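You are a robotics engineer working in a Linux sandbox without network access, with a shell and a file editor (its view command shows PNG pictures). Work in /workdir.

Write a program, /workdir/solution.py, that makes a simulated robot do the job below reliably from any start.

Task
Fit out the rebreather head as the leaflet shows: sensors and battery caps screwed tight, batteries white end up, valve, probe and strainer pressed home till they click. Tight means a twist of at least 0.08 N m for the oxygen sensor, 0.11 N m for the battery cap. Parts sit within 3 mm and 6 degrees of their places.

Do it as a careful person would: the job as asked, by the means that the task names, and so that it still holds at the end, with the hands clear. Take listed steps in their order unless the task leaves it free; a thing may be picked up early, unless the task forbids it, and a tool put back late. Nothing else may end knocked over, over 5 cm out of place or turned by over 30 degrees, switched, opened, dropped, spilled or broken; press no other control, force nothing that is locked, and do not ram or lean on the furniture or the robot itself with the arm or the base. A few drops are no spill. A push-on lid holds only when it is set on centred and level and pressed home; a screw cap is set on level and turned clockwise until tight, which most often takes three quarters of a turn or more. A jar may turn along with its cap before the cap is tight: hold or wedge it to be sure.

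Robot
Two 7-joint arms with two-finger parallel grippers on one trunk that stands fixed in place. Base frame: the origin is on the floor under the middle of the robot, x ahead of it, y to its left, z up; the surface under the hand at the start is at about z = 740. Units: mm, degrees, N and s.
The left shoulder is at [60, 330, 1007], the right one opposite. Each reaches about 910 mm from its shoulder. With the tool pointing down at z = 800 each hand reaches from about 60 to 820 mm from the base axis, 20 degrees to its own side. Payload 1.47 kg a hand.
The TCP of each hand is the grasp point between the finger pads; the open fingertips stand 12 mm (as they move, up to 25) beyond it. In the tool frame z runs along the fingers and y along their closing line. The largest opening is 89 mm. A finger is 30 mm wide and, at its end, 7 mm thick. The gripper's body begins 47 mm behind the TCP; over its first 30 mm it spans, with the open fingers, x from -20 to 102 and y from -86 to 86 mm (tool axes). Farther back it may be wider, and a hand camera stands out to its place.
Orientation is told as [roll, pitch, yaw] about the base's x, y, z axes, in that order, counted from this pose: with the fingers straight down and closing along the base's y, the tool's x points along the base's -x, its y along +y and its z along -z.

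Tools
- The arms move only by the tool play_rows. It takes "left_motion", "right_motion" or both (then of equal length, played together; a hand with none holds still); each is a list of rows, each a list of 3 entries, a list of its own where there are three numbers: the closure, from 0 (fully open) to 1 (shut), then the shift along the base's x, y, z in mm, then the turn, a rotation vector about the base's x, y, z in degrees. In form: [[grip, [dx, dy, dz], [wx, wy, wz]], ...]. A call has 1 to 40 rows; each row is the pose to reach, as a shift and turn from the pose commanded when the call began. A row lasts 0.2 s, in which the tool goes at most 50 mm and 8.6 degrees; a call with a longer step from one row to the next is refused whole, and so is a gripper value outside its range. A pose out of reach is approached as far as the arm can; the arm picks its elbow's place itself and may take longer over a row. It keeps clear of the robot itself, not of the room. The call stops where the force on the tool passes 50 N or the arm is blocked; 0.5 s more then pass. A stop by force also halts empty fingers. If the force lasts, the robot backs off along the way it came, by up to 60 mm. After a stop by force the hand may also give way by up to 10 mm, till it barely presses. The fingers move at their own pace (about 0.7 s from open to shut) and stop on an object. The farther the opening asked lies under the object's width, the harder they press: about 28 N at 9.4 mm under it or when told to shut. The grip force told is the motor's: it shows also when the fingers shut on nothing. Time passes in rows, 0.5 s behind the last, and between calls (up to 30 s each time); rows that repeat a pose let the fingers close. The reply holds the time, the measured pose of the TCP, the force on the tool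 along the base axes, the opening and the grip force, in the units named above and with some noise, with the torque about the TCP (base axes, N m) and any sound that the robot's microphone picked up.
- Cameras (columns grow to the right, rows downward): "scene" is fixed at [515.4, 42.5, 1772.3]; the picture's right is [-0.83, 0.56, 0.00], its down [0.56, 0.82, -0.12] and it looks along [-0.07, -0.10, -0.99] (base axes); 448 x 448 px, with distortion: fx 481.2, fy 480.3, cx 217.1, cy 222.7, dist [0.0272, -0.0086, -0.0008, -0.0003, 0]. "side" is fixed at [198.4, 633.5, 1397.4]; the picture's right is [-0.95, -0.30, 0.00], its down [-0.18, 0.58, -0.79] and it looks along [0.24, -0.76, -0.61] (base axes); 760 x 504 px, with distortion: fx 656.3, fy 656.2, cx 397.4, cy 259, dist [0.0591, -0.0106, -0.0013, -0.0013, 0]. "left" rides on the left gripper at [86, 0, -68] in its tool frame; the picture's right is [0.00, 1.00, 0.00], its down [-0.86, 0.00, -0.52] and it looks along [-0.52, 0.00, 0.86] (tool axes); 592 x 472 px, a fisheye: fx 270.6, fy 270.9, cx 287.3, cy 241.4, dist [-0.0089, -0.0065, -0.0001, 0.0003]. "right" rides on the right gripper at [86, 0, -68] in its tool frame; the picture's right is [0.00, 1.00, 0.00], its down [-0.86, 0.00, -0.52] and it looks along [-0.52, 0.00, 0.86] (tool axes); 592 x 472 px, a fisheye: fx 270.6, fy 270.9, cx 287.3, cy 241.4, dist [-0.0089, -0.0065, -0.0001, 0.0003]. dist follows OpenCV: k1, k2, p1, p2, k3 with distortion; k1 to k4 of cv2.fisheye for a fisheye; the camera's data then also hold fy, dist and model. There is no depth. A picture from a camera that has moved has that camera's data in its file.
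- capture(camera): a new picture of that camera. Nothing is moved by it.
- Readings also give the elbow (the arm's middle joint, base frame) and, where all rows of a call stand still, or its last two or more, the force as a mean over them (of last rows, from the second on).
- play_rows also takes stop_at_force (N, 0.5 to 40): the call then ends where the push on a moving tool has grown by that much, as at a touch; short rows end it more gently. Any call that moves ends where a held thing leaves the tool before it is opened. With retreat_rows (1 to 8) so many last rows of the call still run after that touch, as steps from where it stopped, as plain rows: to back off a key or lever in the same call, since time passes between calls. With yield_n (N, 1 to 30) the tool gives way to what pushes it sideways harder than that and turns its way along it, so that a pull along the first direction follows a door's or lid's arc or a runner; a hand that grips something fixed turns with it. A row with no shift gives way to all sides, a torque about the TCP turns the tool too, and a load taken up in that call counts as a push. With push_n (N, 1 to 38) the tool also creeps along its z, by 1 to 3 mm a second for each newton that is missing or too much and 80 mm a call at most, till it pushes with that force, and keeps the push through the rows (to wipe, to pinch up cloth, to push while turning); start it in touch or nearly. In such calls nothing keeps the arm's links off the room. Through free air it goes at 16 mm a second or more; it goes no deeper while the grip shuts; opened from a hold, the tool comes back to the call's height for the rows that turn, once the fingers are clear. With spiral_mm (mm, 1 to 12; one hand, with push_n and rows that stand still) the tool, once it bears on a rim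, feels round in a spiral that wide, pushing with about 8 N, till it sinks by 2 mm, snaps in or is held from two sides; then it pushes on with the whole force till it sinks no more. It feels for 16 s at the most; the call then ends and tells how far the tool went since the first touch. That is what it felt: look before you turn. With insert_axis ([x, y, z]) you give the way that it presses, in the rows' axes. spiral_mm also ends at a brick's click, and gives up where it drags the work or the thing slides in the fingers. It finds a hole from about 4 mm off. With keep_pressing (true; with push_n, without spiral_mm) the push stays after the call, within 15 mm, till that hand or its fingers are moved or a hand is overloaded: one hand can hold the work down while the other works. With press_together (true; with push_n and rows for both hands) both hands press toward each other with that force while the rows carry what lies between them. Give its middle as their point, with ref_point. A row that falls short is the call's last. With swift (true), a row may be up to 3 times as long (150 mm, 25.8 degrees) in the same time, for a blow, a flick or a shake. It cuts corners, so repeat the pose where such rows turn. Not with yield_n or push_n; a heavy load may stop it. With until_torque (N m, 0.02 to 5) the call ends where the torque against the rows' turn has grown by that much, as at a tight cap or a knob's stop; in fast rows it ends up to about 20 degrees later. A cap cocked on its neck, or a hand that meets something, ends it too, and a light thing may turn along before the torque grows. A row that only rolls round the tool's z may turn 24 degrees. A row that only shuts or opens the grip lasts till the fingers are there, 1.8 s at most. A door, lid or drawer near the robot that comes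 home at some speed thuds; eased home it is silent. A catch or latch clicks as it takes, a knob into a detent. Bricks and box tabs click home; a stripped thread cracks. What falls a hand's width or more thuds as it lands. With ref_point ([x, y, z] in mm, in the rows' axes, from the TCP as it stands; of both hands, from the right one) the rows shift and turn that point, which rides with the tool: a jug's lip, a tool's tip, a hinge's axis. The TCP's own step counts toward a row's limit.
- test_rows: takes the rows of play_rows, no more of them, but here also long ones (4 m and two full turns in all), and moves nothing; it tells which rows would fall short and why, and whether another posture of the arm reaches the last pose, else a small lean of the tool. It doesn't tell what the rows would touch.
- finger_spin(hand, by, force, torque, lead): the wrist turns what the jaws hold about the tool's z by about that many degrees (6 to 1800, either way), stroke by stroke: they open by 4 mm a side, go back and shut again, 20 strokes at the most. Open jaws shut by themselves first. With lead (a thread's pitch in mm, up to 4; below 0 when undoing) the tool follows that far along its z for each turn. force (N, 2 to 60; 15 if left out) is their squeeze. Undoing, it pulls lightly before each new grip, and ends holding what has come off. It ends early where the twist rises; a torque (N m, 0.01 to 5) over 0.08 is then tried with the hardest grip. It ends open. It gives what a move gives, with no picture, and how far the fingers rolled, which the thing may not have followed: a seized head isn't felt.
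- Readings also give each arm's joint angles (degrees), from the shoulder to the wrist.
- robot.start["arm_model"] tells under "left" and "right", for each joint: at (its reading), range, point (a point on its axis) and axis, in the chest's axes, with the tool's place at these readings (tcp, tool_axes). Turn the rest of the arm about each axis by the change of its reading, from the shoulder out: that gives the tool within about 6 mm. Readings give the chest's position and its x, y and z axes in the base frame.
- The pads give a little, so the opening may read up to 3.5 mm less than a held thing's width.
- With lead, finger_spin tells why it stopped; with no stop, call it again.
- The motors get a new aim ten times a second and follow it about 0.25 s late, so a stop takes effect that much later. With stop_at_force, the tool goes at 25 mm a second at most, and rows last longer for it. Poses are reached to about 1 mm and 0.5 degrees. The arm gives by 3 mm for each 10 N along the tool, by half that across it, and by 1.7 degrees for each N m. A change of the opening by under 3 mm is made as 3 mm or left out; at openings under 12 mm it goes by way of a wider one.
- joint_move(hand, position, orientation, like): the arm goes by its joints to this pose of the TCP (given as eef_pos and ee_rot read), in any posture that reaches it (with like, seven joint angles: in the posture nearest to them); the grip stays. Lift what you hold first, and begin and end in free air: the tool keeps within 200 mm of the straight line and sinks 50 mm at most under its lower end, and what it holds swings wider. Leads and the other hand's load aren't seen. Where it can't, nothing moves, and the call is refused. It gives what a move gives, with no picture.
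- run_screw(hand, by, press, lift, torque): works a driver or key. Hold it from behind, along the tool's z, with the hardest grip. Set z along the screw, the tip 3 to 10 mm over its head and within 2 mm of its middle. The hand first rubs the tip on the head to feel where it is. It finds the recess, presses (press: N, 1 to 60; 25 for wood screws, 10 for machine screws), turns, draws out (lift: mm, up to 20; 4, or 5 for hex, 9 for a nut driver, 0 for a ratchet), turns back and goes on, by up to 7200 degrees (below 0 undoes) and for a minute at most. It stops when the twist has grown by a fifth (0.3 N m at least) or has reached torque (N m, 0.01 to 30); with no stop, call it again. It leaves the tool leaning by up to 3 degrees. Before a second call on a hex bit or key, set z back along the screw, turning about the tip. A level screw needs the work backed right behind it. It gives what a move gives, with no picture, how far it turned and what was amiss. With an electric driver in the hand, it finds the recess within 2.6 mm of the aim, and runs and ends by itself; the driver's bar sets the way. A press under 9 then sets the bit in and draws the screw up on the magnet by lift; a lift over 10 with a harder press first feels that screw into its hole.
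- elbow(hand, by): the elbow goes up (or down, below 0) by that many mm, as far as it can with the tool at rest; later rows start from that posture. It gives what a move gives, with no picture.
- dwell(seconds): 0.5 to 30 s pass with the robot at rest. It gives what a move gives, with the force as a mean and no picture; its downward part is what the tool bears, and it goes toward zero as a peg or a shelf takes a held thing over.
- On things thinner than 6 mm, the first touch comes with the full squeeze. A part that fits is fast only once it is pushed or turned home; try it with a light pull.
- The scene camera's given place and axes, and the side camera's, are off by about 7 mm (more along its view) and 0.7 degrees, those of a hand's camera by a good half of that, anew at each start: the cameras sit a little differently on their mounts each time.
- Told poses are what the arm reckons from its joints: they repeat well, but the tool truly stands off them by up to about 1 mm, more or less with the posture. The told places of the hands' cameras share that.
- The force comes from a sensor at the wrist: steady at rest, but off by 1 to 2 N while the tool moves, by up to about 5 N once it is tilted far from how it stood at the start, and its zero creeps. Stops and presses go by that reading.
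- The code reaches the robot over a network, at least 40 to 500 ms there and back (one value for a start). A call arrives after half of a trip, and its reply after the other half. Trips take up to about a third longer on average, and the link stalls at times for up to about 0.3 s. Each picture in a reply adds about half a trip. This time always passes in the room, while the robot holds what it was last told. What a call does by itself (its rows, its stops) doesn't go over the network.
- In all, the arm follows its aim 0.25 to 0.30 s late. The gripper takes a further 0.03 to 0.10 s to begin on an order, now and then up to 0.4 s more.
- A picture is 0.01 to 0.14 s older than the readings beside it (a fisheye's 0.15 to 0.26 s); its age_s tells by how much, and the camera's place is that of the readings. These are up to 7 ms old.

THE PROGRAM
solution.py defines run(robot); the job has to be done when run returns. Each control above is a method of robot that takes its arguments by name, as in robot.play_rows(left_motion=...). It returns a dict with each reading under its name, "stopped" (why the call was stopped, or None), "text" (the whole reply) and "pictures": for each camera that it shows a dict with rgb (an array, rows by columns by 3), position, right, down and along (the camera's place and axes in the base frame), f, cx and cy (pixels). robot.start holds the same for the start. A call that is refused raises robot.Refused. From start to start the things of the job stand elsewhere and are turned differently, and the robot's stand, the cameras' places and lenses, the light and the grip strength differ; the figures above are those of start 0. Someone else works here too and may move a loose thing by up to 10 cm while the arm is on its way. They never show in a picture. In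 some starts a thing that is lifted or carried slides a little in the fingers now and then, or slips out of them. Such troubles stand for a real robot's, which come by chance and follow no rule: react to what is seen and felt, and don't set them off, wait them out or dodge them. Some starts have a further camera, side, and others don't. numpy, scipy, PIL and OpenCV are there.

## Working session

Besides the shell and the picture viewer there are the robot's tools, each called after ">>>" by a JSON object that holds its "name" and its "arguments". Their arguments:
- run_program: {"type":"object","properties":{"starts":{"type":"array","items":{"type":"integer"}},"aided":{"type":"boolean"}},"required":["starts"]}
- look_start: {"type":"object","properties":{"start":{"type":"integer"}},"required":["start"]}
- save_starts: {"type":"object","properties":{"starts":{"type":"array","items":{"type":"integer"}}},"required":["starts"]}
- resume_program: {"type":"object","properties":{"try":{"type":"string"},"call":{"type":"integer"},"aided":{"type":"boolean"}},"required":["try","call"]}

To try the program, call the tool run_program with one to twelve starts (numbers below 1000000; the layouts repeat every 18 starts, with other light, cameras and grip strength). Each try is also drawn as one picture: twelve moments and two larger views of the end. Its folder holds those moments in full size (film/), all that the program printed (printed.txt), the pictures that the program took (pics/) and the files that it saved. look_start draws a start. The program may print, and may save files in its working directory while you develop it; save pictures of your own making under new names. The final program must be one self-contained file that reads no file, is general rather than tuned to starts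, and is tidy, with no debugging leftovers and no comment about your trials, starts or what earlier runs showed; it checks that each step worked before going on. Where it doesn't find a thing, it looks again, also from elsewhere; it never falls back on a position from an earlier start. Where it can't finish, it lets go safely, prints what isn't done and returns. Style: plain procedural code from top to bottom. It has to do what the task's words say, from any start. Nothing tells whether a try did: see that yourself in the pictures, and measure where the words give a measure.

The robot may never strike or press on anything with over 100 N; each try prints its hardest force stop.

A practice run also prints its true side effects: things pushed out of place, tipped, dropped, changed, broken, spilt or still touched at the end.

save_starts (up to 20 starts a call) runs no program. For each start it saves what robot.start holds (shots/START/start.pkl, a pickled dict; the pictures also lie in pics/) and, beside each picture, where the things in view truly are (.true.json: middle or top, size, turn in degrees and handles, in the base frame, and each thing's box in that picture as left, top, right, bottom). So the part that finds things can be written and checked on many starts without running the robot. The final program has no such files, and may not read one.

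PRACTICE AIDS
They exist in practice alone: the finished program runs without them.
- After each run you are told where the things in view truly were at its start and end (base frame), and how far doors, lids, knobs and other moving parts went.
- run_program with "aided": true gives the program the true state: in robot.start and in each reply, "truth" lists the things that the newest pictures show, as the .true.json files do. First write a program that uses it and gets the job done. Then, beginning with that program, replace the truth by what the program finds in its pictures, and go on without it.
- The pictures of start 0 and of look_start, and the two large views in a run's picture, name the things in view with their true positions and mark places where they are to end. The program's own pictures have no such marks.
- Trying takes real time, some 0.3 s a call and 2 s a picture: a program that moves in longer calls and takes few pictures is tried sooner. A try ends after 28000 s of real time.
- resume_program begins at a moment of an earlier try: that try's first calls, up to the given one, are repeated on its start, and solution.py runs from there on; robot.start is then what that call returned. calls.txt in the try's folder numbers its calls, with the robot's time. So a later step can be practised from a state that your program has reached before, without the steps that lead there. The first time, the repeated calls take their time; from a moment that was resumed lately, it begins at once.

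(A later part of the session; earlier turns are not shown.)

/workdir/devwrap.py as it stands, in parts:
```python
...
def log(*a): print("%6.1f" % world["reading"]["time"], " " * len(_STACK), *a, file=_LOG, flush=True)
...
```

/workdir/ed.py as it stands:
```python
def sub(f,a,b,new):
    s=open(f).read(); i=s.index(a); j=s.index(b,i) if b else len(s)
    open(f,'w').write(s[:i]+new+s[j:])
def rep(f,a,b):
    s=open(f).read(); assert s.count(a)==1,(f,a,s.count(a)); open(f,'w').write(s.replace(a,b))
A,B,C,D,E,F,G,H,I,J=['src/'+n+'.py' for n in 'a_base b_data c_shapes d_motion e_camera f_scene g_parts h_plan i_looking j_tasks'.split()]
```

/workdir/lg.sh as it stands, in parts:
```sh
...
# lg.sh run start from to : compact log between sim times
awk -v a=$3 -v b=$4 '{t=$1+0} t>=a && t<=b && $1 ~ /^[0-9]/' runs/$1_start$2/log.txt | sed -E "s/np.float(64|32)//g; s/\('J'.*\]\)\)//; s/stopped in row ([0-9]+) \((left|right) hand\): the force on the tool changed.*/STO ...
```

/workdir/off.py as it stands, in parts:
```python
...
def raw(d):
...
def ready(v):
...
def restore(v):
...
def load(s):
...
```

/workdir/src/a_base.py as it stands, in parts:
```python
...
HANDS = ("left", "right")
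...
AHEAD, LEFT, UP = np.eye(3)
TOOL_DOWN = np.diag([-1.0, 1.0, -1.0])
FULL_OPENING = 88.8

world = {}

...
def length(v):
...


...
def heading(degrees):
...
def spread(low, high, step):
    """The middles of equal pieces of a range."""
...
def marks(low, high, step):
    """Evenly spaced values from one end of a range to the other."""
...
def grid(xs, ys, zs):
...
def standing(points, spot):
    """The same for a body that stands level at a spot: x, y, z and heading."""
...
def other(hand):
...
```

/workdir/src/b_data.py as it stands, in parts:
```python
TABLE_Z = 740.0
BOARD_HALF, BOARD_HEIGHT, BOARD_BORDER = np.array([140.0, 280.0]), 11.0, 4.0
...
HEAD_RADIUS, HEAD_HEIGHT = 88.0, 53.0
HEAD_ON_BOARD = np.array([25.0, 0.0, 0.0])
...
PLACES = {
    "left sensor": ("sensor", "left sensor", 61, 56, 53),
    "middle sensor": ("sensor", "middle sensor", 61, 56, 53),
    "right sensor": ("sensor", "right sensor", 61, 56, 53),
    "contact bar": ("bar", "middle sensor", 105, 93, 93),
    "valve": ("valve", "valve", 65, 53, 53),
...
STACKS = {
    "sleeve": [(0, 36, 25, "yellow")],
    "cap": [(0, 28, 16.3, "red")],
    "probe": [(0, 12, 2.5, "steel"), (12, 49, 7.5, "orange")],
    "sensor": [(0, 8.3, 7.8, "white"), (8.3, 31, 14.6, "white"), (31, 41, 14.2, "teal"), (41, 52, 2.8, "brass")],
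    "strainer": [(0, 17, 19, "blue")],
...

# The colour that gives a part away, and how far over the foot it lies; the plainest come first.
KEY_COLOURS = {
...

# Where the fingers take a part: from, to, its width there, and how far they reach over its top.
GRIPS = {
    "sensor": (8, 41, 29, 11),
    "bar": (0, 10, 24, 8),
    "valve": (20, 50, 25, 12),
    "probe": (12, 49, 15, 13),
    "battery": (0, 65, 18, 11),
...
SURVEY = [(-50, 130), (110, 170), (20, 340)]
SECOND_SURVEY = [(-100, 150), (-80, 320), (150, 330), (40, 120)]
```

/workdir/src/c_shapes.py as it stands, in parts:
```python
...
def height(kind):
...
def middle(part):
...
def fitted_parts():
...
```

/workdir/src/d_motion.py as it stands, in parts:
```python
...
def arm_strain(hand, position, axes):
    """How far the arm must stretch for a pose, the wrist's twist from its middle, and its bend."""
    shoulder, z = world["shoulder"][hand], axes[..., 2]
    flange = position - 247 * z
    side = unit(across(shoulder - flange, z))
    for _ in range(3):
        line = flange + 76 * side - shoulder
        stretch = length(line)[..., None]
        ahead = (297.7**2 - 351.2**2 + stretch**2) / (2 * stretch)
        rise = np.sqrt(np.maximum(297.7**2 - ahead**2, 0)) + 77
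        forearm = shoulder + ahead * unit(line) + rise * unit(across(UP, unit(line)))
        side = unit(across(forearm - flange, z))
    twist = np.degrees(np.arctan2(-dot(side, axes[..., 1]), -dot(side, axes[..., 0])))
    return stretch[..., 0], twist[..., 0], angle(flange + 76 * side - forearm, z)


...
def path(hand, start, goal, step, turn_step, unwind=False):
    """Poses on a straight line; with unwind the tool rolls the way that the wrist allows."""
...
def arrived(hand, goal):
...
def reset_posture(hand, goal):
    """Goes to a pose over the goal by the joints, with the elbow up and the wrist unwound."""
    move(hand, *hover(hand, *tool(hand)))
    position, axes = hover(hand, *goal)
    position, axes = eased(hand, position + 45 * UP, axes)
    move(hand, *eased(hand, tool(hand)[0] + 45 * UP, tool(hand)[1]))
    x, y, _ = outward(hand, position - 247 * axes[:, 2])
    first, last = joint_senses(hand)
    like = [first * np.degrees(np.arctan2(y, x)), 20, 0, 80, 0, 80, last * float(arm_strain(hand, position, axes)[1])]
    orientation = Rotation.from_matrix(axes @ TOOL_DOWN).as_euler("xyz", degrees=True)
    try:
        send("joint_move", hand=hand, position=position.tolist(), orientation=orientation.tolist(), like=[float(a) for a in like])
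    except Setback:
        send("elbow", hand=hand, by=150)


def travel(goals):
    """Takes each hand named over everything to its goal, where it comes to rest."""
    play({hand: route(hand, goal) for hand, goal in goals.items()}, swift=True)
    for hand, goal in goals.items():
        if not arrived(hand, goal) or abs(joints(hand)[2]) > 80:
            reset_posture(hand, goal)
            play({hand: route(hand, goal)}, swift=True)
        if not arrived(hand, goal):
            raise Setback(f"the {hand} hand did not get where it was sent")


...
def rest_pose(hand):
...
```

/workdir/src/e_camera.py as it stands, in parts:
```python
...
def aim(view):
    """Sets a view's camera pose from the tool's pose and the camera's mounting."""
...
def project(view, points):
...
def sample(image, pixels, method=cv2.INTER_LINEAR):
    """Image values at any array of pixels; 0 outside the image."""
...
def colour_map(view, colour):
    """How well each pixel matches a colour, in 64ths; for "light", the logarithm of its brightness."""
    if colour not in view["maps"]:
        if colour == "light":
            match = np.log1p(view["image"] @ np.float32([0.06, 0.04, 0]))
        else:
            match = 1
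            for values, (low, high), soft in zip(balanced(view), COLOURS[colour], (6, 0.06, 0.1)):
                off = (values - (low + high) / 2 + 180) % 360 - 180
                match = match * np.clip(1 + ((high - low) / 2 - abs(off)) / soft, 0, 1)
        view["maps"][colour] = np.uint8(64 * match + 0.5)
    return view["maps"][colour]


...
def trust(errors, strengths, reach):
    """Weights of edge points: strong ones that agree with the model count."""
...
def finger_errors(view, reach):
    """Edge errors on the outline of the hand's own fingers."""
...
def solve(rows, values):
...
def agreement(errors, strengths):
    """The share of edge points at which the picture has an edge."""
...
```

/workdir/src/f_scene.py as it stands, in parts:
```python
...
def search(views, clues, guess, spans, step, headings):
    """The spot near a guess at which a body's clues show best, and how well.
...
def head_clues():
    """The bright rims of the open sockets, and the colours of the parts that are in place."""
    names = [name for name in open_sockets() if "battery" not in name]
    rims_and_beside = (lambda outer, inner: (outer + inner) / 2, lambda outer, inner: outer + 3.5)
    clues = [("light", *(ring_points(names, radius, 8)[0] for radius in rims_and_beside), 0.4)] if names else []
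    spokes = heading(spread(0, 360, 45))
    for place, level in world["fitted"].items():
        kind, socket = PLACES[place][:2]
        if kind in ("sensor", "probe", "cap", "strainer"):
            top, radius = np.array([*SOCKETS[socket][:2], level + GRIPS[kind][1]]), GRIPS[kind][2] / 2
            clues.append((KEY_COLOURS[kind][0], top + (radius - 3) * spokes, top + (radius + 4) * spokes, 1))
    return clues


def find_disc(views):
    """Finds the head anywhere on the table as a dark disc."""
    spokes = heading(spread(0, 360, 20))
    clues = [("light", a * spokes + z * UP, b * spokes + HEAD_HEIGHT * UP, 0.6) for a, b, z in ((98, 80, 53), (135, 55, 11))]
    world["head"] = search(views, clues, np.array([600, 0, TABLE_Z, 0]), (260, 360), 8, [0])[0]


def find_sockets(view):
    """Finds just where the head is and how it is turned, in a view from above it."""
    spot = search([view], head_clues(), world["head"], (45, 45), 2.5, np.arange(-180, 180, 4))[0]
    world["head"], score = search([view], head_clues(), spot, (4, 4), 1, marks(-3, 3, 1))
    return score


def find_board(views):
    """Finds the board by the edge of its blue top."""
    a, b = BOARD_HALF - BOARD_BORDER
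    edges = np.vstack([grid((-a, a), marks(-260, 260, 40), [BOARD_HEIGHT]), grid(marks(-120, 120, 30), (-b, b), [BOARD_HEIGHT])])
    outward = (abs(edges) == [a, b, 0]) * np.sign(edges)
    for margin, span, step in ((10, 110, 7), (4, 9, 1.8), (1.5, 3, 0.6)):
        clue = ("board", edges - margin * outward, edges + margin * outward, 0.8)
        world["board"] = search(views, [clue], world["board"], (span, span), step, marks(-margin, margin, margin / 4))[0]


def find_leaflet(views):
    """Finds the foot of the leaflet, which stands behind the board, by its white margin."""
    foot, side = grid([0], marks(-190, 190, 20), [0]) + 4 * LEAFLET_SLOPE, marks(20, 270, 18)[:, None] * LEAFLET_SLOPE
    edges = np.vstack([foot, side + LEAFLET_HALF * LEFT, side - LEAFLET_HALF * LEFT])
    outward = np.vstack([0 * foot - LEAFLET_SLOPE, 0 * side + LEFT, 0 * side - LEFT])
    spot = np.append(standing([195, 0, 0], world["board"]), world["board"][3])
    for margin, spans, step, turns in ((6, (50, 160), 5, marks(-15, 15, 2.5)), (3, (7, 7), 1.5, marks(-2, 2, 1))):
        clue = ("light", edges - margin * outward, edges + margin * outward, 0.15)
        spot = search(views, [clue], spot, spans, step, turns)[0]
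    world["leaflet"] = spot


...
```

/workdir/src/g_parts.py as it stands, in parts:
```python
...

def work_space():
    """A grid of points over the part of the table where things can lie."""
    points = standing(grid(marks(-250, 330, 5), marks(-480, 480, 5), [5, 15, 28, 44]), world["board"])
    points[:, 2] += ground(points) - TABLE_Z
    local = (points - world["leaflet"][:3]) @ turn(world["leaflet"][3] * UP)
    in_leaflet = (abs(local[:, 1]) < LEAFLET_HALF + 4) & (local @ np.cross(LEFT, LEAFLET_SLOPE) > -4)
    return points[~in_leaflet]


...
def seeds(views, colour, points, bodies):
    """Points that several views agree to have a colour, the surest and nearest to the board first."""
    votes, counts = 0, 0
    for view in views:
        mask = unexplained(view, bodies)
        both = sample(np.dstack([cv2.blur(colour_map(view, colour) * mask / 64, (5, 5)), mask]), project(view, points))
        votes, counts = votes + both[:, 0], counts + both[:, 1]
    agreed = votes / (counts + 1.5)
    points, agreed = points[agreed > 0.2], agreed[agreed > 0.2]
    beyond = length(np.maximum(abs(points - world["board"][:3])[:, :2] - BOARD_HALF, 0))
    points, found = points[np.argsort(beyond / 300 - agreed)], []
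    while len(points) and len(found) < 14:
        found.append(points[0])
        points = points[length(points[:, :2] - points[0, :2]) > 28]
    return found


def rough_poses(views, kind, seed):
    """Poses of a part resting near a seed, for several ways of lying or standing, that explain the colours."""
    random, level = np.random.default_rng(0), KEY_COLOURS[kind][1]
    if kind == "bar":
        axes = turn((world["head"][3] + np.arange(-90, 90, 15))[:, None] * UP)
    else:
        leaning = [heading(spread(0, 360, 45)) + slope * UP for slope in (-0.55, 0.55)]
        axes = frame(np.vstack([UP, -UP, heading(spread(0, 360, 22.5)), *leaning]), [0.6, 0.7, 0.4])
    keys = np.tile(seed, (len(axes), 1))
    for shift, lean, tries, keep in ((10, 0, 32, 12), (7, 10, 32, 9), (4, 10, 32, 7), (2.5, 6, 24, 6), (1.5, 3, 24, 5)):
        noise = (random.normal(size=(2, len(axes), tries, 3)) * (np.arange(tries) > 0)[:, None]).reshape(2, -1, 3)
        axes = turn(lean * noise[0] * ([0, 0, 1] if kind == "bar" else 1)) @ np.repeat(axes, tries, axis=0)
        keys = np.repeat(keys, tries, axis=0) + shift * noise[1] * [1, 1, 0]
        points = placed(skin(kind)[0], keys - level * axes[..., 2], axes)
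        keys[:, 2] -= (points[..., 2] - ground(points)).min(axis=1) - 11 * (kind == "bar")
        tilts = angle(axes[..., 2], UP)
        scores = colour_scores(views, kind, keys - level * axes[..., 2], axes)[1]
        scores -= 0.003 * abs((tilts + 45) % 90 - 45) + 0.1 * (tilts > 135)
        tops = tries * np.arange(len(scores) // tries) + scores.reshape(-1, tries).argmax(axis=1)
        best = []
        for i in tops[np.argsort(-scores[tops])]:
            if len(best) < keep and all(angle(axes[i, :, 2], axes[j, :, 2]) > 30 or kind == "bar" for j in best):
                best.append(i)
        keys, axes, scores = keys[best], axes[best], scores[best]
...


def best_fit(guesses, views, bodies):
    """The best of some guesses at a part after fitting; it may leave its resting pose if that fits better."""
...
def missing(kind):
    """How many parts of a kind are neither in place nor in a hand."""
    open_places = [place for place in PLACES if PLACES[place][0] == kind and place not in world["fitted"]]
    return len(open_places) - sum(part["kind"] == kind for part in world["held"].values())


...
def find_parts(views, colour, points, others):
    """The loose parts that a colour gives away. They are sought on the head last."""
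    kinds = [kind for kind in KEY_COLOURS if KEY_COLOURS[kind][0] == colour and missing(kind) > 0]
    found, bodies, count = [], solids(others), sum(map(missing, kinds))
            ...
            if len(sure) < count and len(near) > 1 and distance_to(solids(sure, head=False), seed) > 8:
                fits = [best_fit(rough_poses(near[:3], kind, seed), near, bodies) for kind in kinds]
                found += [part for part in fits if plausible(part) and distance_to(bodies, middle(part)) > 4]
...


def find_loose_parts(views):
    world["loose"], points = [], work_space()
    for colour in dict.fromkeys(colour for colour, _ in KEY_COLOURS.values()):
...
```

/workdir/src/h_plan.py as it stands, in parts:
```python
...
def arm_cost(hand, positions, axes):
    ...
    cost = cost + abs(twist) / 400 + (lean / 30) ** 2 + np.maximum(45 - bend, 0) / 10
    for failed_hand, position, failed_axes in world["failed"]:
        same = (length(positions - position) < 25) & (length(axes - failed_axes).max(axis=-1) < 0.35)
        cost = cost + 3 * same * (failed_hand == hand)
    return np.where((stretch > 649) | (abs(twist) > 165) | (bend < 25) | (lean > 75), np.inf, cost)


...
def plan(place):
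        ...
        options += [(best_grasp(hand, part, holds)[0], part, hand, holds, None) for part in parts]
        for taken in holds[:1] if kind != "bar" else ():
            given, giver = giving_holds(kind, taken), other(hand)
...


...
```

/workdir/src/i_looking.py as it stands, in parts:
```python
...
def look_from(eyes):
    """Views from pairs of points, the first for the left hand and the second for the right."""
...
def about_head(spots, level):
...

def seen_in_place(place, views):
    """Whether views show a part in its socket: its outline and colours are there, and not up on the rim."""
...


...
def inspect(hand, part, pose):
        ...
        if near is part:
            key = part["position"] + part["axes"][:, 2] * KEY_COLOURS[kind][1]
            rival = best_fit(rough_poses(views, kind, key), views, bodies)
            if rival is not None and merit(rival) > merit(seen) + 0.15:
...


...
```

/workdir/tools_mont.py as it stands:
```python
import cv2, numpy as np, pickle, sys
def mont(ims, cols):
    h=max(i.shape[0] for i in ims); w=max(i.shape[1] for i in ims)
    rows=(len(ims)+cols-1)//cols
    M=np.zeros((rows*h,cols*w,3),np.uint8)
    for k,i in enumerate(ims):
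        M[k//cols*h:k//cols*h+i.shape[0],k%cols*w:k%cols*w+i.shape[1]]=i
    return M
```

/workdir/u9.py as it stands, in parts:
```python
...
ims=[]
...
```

View /workdir/v/u25.png

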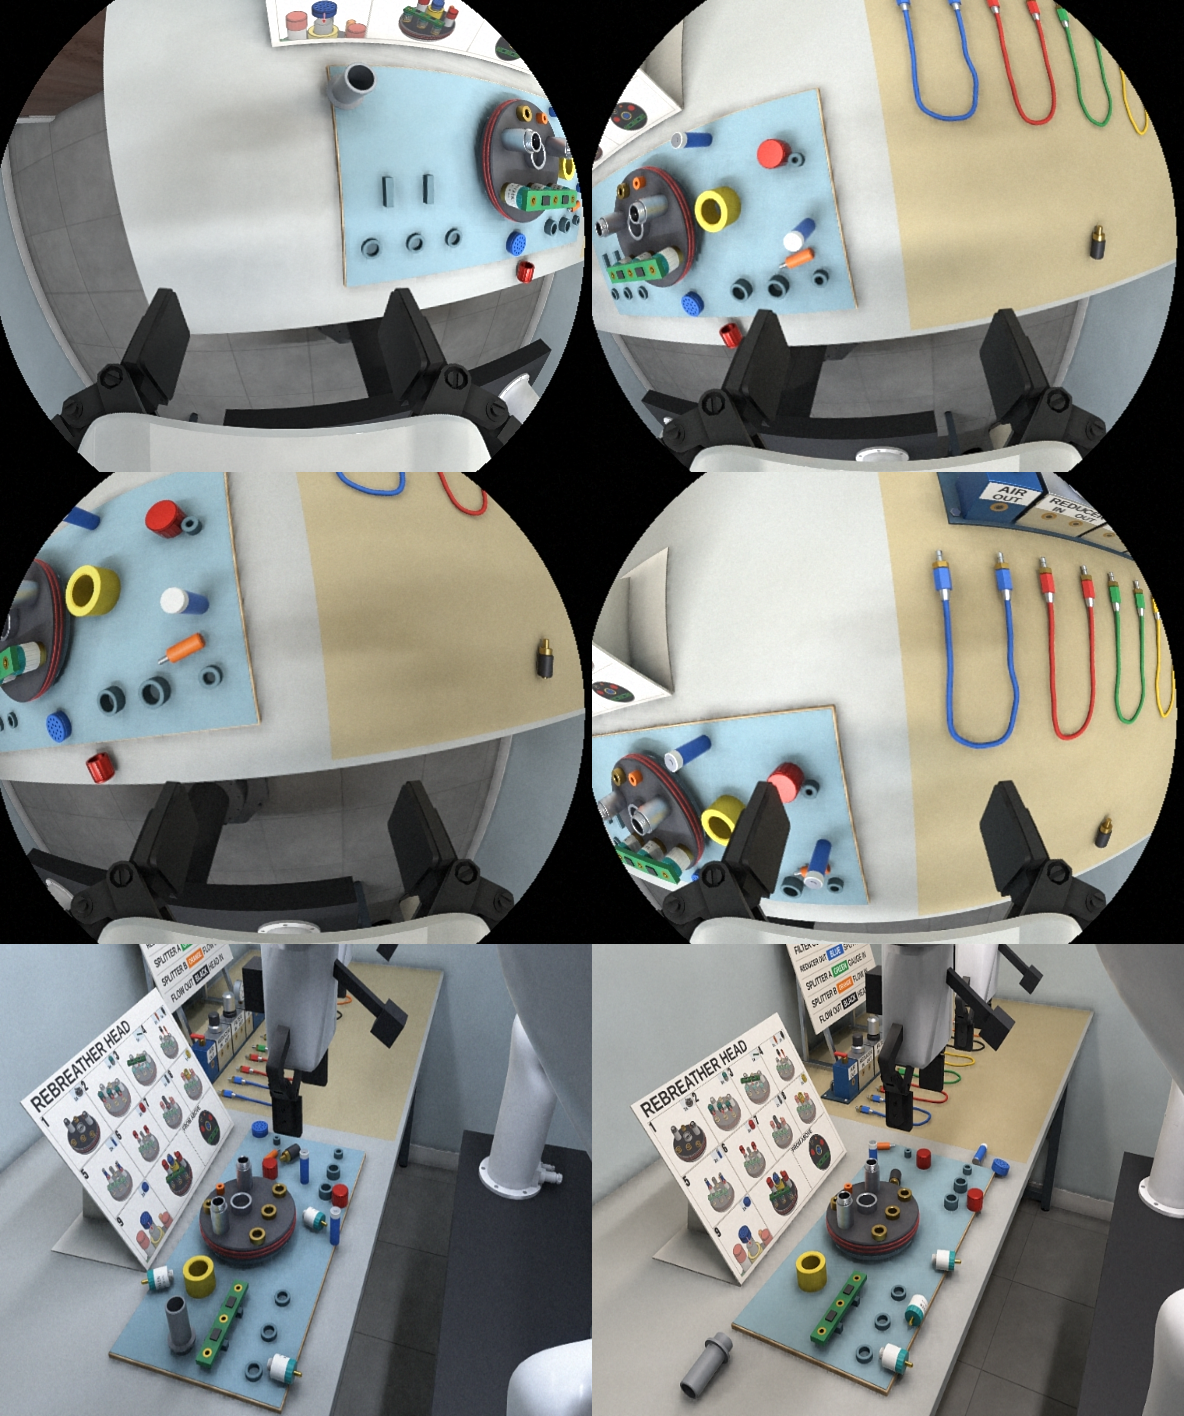

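```bash
cd /workdir && cat > e7.py <<'E'
from ed import *
# other arm, failed poses, more taken holds
rep(H,'''    for failed_hand, position, failed_axes in world["failed"]:
        same = (length(positions - position) < 25) & (length(axes - failed_axes).max(axis=-1) < 0.35)
        cost = cost + 3 * same * (failed_hand == hand)
    return np.where((stretch > 649) | (abs(twist) > 165) | (bend < 25) | (lean > 75), np.inf, cost)
''','''    resting_arm = np.linspace(world["shoulder"][other(hand)], rest_pose(other(hand))[0], 8)
    apart = length(((positions - FLANGE * axes[..., 2])[..., None, :] - resting_arm)[..., :2]).min(axis=-1)
    failures = 0
    for failed_hand, position, failed_axes in world["failed"]:
        same = (length(positions - position) < 25) & (length(axes - failed_axes).max(axis=-1) < 0.35)
        failures = failures + same * (failed_hand == hand)
    cost = cost + np.maximum(240 - apart, 0) / 15 + 3 * failures
    beyond = (stretch > 649) | (abs(twist) > 165) | (bend < 25) | (lean > 75) | (apart < 190) | (failures > 1)
    return np.where(beyond, np.inf, cost)
''')
rep(H,'for taken in holds[:1] if','for taken in holds[:3] if')
rep(D,'flange = position - 247 * z','flange = position - FLANGE * z')
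rep(D,'position - 247 * axes[:, 2])','position - FLANGE * axes[:, 2])')
rep(A,'FULL_OPENING = 88.8\n','FULL_OPENING = 88.8\nFLANGE = 247\n')
rep(D,'''        if not arrived(hand, goal):
            raise''','''        if not arrived(hand, goal):
            world["failed"].append((hand, *goal))
            raise''')
# key colours
sub(B,'# The colour that gives a part away','# Where the fingers take a part:','''# The colours that give parts away, and how far over the foot they lie; the plainest come first.
KEY_COLOURS = {
    "green": {"bar": 5},
    "yellow": {"sleeve": 18},
    "red": {"cap": 14},
    "orange": {"probe": 30},
    "teal": {"sensor": 37},
    "blue": {"strainer": 8, "battery": 27},
    "brass": {"valve": 14},
    "grey": {"tube": 40},
    "dark": {"valve": 35},
}

''')
rep(F,'''            clues.append((KEY_COLOURS[kind][0], top''','''            colour = next(section[3] for section in STACKS[kind] if section[1] == GRIPS[kind][1])
            clues.append((colour, top''')
rep(I,'''            key = part["position"] + part["axes"][:, 2] * KEY_COLOURS[kind][1]
            rival = best_fit(rough_poses(views, kind, key), views, bodies)''','''            rival = best_fit(rough_poses(views, kind, middle(part), height(kind) / 2), views, bodies)''')
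rep(G,'''def rough_poses(views, kind, seed):
    """Poses of a part resting near a seed, for several ways of lying or standing, that explain the colours."""
    random, level = np.random.default_rng(0), KEY_COLOURS[kind][1]
''','''def rough_poses(views, kind, seed, level):
    """Resting poses of a part that explain the colours, with the point at a level over its foot near a seed."""
    random = np.random.default_rng(0)
''')
rep(G,'''    """How many parts of a kind are neither in place nor in a hand."""''','''    """How many parts of a kind are neither in place, nor in a hand, nor found."""''')
rep(G,'for part in world["held"].values())','for part in [*world["held"].values(), *world["loose"]])')
rep(G,'''    kinds = [kind for kind in KEY_COLOURS if KEY_COLOURS[kind][0] == colour and missing(kind) > 0]''','''    kinds = {kind: level for kind, level in KEY_COLOURS[colour].items() if missing(kind) > 0}''')
rep(G,'best_fit(rough_poses(near[:3], kind, seed), near, bodies) for kind in kinds]','best_fit(rough_poses(near[:3], kind, seed, kinds[kind]), near, bodies) for kind in kinds]')
sub(G,'def find_loose_parts',None,'''def find_loose_parts(views, breadth=480):
    """Adds the missing parts that lie within some breadth to either side of the board's middle."""
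    points = work_space(breadth)
    for colour in KEY_COLOURS:
        world["loose"] += find_parts(views, colour, points, world["loose"] + fitted_parts())
''')
rep(G,'def work_space():','def work_space(breadth):')
rep(G,'marks(-480, 480, 5)','marks(-breadth, breadth, 5)')
rep(G,'''        both = sample(np.dstack([cv2.blur(colour_map(view, colour) * mask / 64, (5, 5)), mask]), project(view, points))
''','''        match = colour_map(view, colour) / np.float32(64)
        patches = cv2.blur(match * mask, (5, 5)) * np.clip(2 - 4 * cv2.blur(match, (91, 91)), 0, 1)
        both = sample(np.dstack([patches, mask]), project(view, points))
''')
rep(G,'''    """Points that several views agree to have a colour, the surest and nearest to the board first."""''','''    """Points at which several views show a patch of a colour, the surest and nearest to the board first."""''')
rep(G,'np.argsort(beyond / 300 - agreed)','np.argsort(np.minimum(beyond, 100) / 300 - agreed)')
sub(I,'''    find_loose_parts(views)
    if place not in''','def seen_in_place','''    world["loose"] = []
    find_loose_parts(views)
    for spots, level, breadth in FURTHER_SURVEYS:
        if place not in world["fitted"] and not any(part["kind"] == PLACES[place][0] for part in world["loose"]):
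            views += look_from(about_head(spots, level))
            find_loose_parts(views, breadth)


''')
rep(B,'SECOND_SURVEY = [(-100, 150), (-80, 320), (150, 330), (40, 120)]','''
# The same for a part that is not found so, with the cameras' height and the breadth that is searched.
FURTHER_SURVEYS = [
    ([(-100, 150), (-80, 320), (150, 330), (40, 120)], 260, 480),
    ([(-60, 480), (60, 540), (-60, 620)], 320, 850),
]''')
# head
rep(E,'''    """How well each pixel matches a colour, in 64ths; for "light", the logarithm of its brightness."""''','''    """How well each pixel matches a colour, in 64ths. "light" and "bluish" are measures that need no balance."""''')
rep(E,'''        else:
            match = 1
''','''        elif colour == "bluish":
            match = np.clip(2 + 2 * np.log((view["image"][..., 2] + 8) / (view["image"][..., 0] + 8)), 0, 3.9)
        else:
            match = 1
''')
sub(F,'def find_disc','def find_sockets','''def find_disc(views):
    """Finds the head anywhere on the table as a dark disc in the midst of the blue board."""
    spokes = heading(spread(0, 360, 20))
    disc, around = 80 * spokes + HEAD_HEIGHT * UP, 108 * spokes + BOARD_HEIGHT * UP
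    inside, outside = (points - HEAD_ON_BOARD for points in board_edges(20))
    clues = [("light", disc + 18 * spokes, disc, 0.6), ("bluish", around, disc, 0.4), ("bluish", inside, outside, 0.4)]
    world["head"] = search(views, clues, np.array([600, 0, TABLE_Z, 0]), (260, 360), 8, [0])[0]


''')
rep(F,'def find_disc','''def board_edges(margin):
    """Points a margin inside the edge of the board's blue top, and their partners outside it."""
    a, b = BOARD_HALF - BOARD_BORDER
    edges = np.vstack([grid((-a, a), marks(-260, 260, 40), [0]), grid(marks(-120, 120, 30), (-b, b), [0])])
    outward = (abs(edges) == [a, b, 0]) * np.sign(edges)
    return [edges + side * margin * outward + BOARD_HEIGHT * UP for side in (-1, 1)]


def find_disc''')
sub(F,'''    a, b = BOARD_HALF - BOARD_BORDER
    edges = np.vstack([grid((-a, a), marks(-260, 260, 40), [BOARD_HEIGHT])''','def find_leaflet','''    for margin, span, step in ((10, 110, 7), (4, 9, 1.8), (1.5, 3, 0.6)):
        clue, headings = ("board", *board_edges(margin), 0.8), marks(-margin, margin, margin / 4)
        world["board"] = search(views, [clue], world["board"], (span, span), step, headings)[0]


''')
E
python3 e7.py && cat > u26.py <<'E'
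import os; os.environ['OMP_NUM_THREADS']=os.environ['OPENBLAS_NUM_THREADS']='1'
exec(open('/workdir/off.py').read())
from multiprocessing import Pool
HEADS=[(530,-30),(580,20),(630,-130),(580,-80),(630,20),(630,-80),(630,-130),(680,-30),(580,-30),(630,-80),(580,20),(580,20),(630,-30),(530,20),(530,-130),(530,20),(580,-80),(680,-80)]
def first(d,n):
    out=[]
    with open(f'/workdir/runs/{d}/views.pkl','rb') as f:
        for _ in range(n): out.append(pickle.load(f))
    return out
def one(d):
    V=first(d,8); restore(V[2]); h=np.array([*HEADS[int(d.split('start')[1])%18],740,0.]); vs=[ready(v) for v in V]
    old=world['head']-h
    find_disc(vs[:2]); e=world['head']-h; out='%s old %s disc %s'%(d,old[:2],e[:2])
    if d.endswith('53'):
        for pair in ((3,4),(6,7)): find_disc([vs[i] for i in pair]); out+=' %s'%(world['head']-h)[:2]
    world['head']=h+e; s=find_sockets(vs[2]); e2=world['head']-h
    world['head']=h+[60,-40,0,0]; f=find_sockets(vs[2])
    return out+' sockets %.2f %s false %.2f'%(s,e2,f)
with Pool(2) as P:
    for x in P.imap(one,[os.path.basename(d) for d in sorted(glob.glob('runs/01[467]_*'))]): print(x,flush=True)
E
python3 u26.py
```

```text
014_start20 old [6. 2.] disc [6. 2.] sockets 0.93 [-2.5  1.   0.   0. ] false 0.39
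014_start21 old [ 0. -8.] disc [0. 8.] sockets 0.98 [-4.  -0.5  0.   0. ] false 0.38
014_start22 old [  6. -20.] disc [-2. -4.] sockets 0.96 [-7. -3.  0.  0.] false 0.34
014_start23 old [6. 8.] disc [-2.  0.] sockets 0.96 [-1.5  4.   0.   0. ] false 0.38
014_start24 old [-10.  18.] disc [6. 2.] sockets 0.95 [-1.5  3.   0.   1. ] false 0.33
014_start26 old [8. 6.] disc [ 8. 14.] sockets 0.96 [ 2.5  2.5  0.  -1. ] false 0.38
014_start28 old [ 8. 12.] disc [ 8. -4.] sockets 0.90 [3. 1. 0. 0.] false 0.38
014_start29 old [16. 12.] disc [ 8. -4.] sockets 0.94 [5.5 4.5 0.  0. ] false 0.37
014_start30 old [ -2. -10.] disc [-2. 14.] sockets 0.97 [-2.   0.5  0.   0. ] false 0.38
014_start31 old [ 2. 12.] disc [ 2. 12.] sockets 0.95 [-2.  -1.5  0.  -1. ] false 0.39
014_start33 old [  2. -12.] disc [ 2. -4.] sockets 0.98 [-0.5 -2.5  0.  -1. ] false 0.46
014_start34 old [0. 0.] disc [0. 8.] sockets 0.97 [ 1.   0.5  0.  -1. ] false 0.44
016_start21 old [ 0. -8.] disc [0. 8.] sockets 0.98 [-4.  -0.5  0.   0. ] false 0.37
016_start22 old [  6. -20.] disc [-2. -4.] sockets 0.95 [-8. -3.  0.  0.] false 0.35
016_start23 old [6. 8.] disc [-2.  0.] sockets 0.96 [-0.5  3.5  0.  -1. ] false 0.38
016_start24 old [-2. 26.] disc [6. 2.] sockets 0.94 [-0.5  4.   0.   0. ] false 0.32
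016_start26 old [8. 6.] disc [ 8. 14.] sockets 0.96 [1.5 1.5 0.  0. ] false 0.39
016_start28 old [8. 4.] disc [ 8. -4.] sockets 0.88 [ 3.  1.  0. -1.] false 0.40
016_start30 old [ -2. -10.] disc [-2. 14.] sockets 0.97 [-2.   0.5  0.   0. ] false 0.37
016_start33 old [  2. -12.] disc [ 2. -4.] sockets 0.98 [-0.5 -2.5  0.  -1. ] false 0.45
016_start34 old [0. 0.] disc [0. 8.] sockets 0.97 [ 0.   1.5  0.  -1. ] false 0.40
017_start144 old [10. 22.] disc [10. 22.] sockets 0.90 [3.5 6.  0.  0. ] false 0.37
017_start19 old [8. 4.] disc [ 0. -4.] sockets 0.89 [-5.  -0.5  0.   1. ] false 0.34
017_start25 old [-4.  6.] disc [-4.  6.] sockets 0.89 [-0.5 -2.5  0.   0. ] false 0.38
017_start27 old [ 6. 24.] disc [-2.  0.] sockets 0.91 [-0.5 -1.   0.   0. ] false 0.38
017_start32 old [10.  2.] disc [10.  2.] sockets 0.97 [ 2.5  2.   0.  -1. ] false 0.45
017_start35 old [-12.  16.] disc [ -4. -16.] sockets 0.96 [3.5 1.5 0.  0. ] false 0.41
017_start37 old [ 0. -4.] disc [ 0. -4.] sockets 0.95 [0. 2. 0. 0.] false 0.44
017_start39 old [ 8. -8.] disc [8. 0.] sockets 0.96 [3.  1.5 0.  0. ] false 0.44
017_start43 old [-20.  14.] disc [-4.  6.] sockets 0.96 [-5.  0.  0.  1.] false 0.35
017_start45 old [-2. 24.] disc [6. 8.] sockets 0.95 [ 4.  -3.5  0.   1. ] false 0.39
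017_start50 old [ 10. -14.] disc [2. 2.] sockets 0.98 [-4.  -0.5  0.  -1. ] false 0.34
017_start53 old [-12.  24.] disc [-4.  8.] [-4.  0.] [-12. -16.] sockets 0.43 [ 3.5 -7.   0.   0. ] false 0.37
```

```bash
cd /workdir && cat > u27.py <<'E'
exec(open('/workdir/off.py').read())
V=raw('017_start53'); restore(V[2]); ims=[]
for i in (2,5):
    v=ready(V[i]); world['head']=np.array([680,-80,740,0.]); s=find_sockets(v); print(s,world['head'],v['f'],v['cx'],v['cy'],v['dist'],v.get('age_s'))
    im=cv2.resize(v['rgb'][:,:,::-1],None,fx=2,fy=2,interpolation=cv2.INTER_CUBIC).copy()
    for u in project(v,standing(head_clues()[0][1],world['head'])): cv2.circle(im,(int(2*u[0]+1),int(2*u[1]+1)),2,(0,0,255),-1)
    ims.append(im[0:700,350:1000])
print(world['mount']['left'])
cv2.imwrite('v/u27.png',mont(ims,2))
E
python3 u27.py
```

```text
0.43001303 [707.5 -36.5 740.   45. ] 270.6 287.3 241.4 [-0. -0. -0.  0.] 0.252
0.37109375 [691.5 -95.  740.   93. ] 270.6 287.3 241.4 [-0. -0. -0.  0.] 0.243
(array([ 86.3,   1.2, -68. ]), array([[ 0. , -0.9, -0.5],
       [ 1. ,  0. ,  0. ],
       [-0. , -0.5,  0.9]]))
```

View /workdir/v/u27.png

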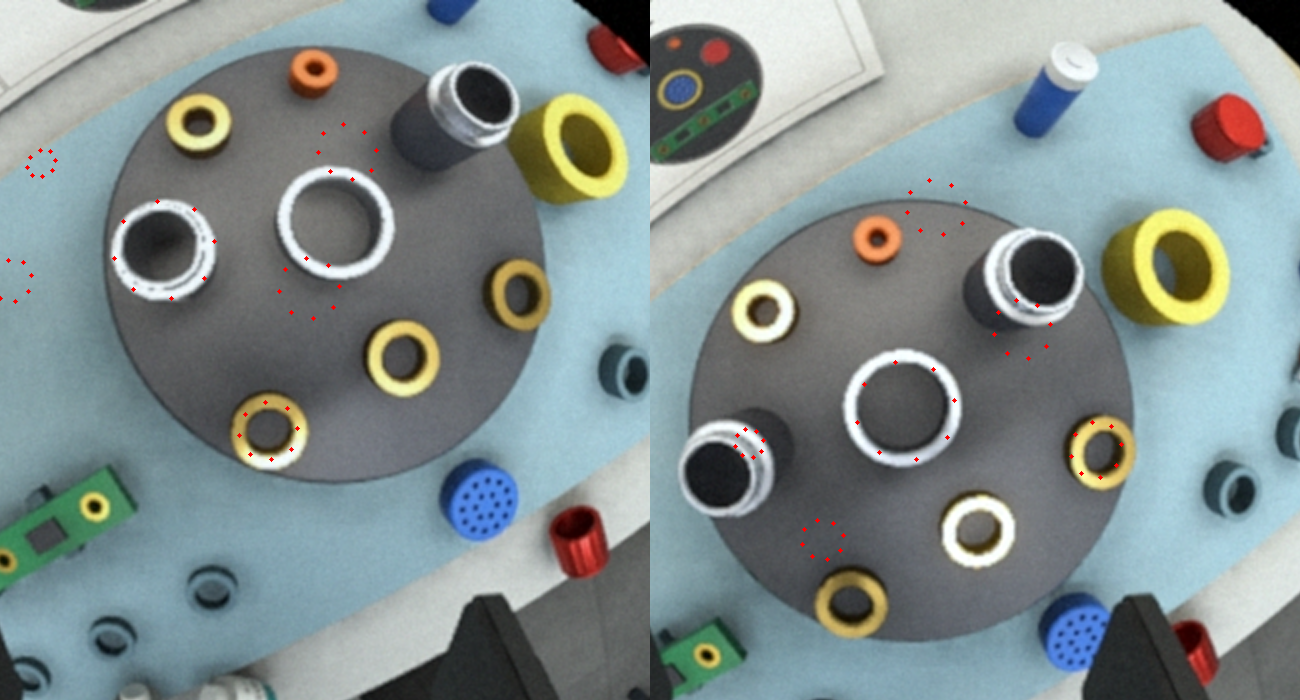

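```bash
cd /workdir && grep -h "< calibrate" runs/01[67]_*/log.txt | sed -E "s/np.float(64|32)//g" | awk -F'[][]' '{print $2}' | python3 -c "
import sys,numpy as np
a=np.array([eval(l) for l in sys.stdin]); np.set_printoptions(precision=2,suppress=True); print(len(a),a.mean(0),a.std(0),abs(a).max(0))"
cat > u28.py <<'E'
exec(open('/workdir/off.py').read())
def first(d,n):
    out=[]
    with open(f'/workdir/runs/{d}/views.pkl','rb') as f:
        for _ in range(n): out.append(pickle.load(f))
    return out
def by_fingers(hand,views):
    correction = world["calibration"][hand] = np.zeros(6)
    for reach in (24, 24, 16, 8):
        rows, values = [np.eye(3) / 4], [-correction[:3] / 4]
        for view in map(aim, views):
            _, errors, slopes, found = finger_errors(view, reach)
            weight = trust(errors, found, reach)
            rows.append(-slopes @ view["axes"] * weight[:, None])
            values.append(errors * weight)
        correction[:3] += solve(rows, values)
    return correction[:3],agreement(errors,found)
V=raw('017_start53'); restore(V[2]); vs=[ready(v) for v in V]
for dz in (0,6,12,18):
    world['head']=np.array([680,-80,740+dz,0.]); print(dz,find_sockets(vs[2]),world['head'])
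print(by_fingers('left',[vs[0],vs[2]]),by_fingers('right',[vs[1]]))
world['head']=np.array([680,-80,740,0.]); print(find_sockets(aim(vs[2])),world['head'])
for d in sorted(glob.glob('runs/01[67]_*')):
    d=os.path.basename(d)
    if d.endswith('53'): continue
    V=first(d,14); restore(V[-1]); C={h:world['calibration'][h].copy() for h in HANDS}; vs=[ready(v) for v in V[:2]]
    print(d,*['%s true %s fingers %s %.2f'%(h,C[h][:3],*by_fingers(h,[vs[i]])) for i,h in enumerate(HANDS)])
E
python3 u28.py
```

```text
40 [ 0.31 -0.44 -0.64 -0.21  0.12 -0.03] [2.7  2.72 3.71 0.31 0.22 0.23] [6.57 6.82 9.15 0.79 0.76 0.64]
0 0.43001303 [707.5 -36.5 740.   45. ]
6 0.88964844 [682.5 -85.  746.    0. ]
12 0.9353841 [682.5 -82.5 752.    0. ]
18 0.82096356 [682.5 -82.5 758.    0. ]
(array([-1.7, -0. , 12.1]), np.float64(0.5508677772239403)) (array([ 0.2, -6.1,  4. ]), np.float64(0.5556650613855433))
0.9353841 [680. -79. 740.   0.]
016_start21 left true [-1.6 -3.5 -2.2] fingers [-2.2 -2.6 -2. ] 0.59 right true [ 0.5 -0.8  7.6] fingers [0.4 0.3 7.7] 0.69
016_start22 left true [-5.3 -3.3 -7.1] fingers [ -3.6  -2.3 -13.4] 0.19 right true [-0.5  1.8  4.7] fingers [-0.5  2.   5.5] 0.44
016_start23 left true [ 2.1 -2.3  2.8] fingers [ 2.6 -2.3  3.5] 0.43 right true [-1.2 -1.3  1.9] fingers [-1.5 -0.6  2. ] 0.41
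016_start24 left true [-0.4 -1.3 -2.6] fingers [-0.5 -1.  -2.2] 0.44 right true [ 0.4  3.  -5.1] fingers [ -2.    2.1 -12.2] 0.38
016_start26 left true [ 2.   1.  -1.7] fingers [ 1.8  1.2 -1.3] 0.57 right true [-2.1 -1.4  9.1] fingers [-2.4 -0.5  9.3] 0.56
016_start28 left true [ 1.4 -0.  -2.6] fingers [ 2.   1.1 -2.1] 0.57 right true [ 3.1  1.  -4.3] fingers [ 3.7  2.5 -3.6] 0.72
016_start30 left true [ 0.5 -3.9  0.6] fingers [ 1.2 -2.5  0. ] 0.34 right true [-0.7  0.9  1.8] fingers [-1.  -0.2  0.3] 0.28
016_start33 left true [-3.6  0.4  1.4] fingers [-3.3  1.   1.6] 0.78 right true [ 6.6 -2.9 -1.8] fingers [ 6.6 -2.8 -1.4] 0.78
016_start34 left true [ 1.1 -1.   0.3] fingers [ 1.3 -0.5  0.9] 0.59 right true [ 5.1 -1.8 -0.1] fingers [ 5.6 -2.1  0.1] 0.51
017_start144 left true [ 4.2  0.3 -7.5] fingers [ 4.9  1.1 -7.6] 0.76 right true [1.8 3.4 0.7] fingers [2.7 3.9 0.9] 0.78
017_start19 left true [-3.4 -3.5 -3.1] fingers [-2.6 -3.5 -2.5] 0.60 right true [ 1.8  1.  -0.4] fingers [ 1.9  2.2 -0.1] 0.70
017_start25 left true [-2.4 -1.4 -0.5] fingers [-2.9 -0.7  0.4] 0.67 right true [-0.5 -4.1 -0.5] fingers [ 0.3 -3.3  0.3] 0.62
017_start27 left true [-2.3  2.9 -5.1] fingers [-1.9  3.5 -5. ] 0.45 right true [-2.1 -4.4 -5. ] fingers [-1.4 -3.8 -4.9] 0.34
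017_start32 left true [ 3.2  0.  -3.3] fingers [ 3.1  1.5 -3.1] 0.78 right true [ 3.6  4.2 -2.8] fingers [ 4.1  5.2 -2.5] 0.73
017_start35 left true [1.6 2.1 1.1] fingers [2.  2.6 2. ] 0.67 right true [-2.6 -6.8  4.6] fingers [-3.8 -7.5  3.1] 0.16
017_start37 left true [ 0.9 -1.4  2.1] fingers [ 1.2 -1.2  2.6] 0.67 right true [ 1.7 -2.3 -4.4] fingers [ 1.7 -1.6 -4. ] 0.54
017_start39 left true [ 2.3 -0.9  3. ] fingers [3.3 0.2 3.5] 0.64 right true [ 2.1  2.3 -7.3] fingers [ 2.   2.8 -6.8] 0.72
017_start43 left true [-0.8 -4.4 -1.1] fingers [-1.3 -3.8 -0.9] 0.49 right true [5.2 2.2 2.7] fingers [ -1.1  -1.3 -17.4] 0.34
017_start45 left true [-1.1  3.9  0.3] fingers [-1.4  5.4  0.2] 0.46 right true [-3.5  2.9  1.7] fingers [-3.4  3.9  1.9] 0.38
017_start50 left true [-3.6 -2.3 -0.4] fingers [-2.8 -2.3  0.3] 0.78 right true [-1.1  4.4 -3.6] fingers [-2.4  3.8 -2.8] 0.57
```

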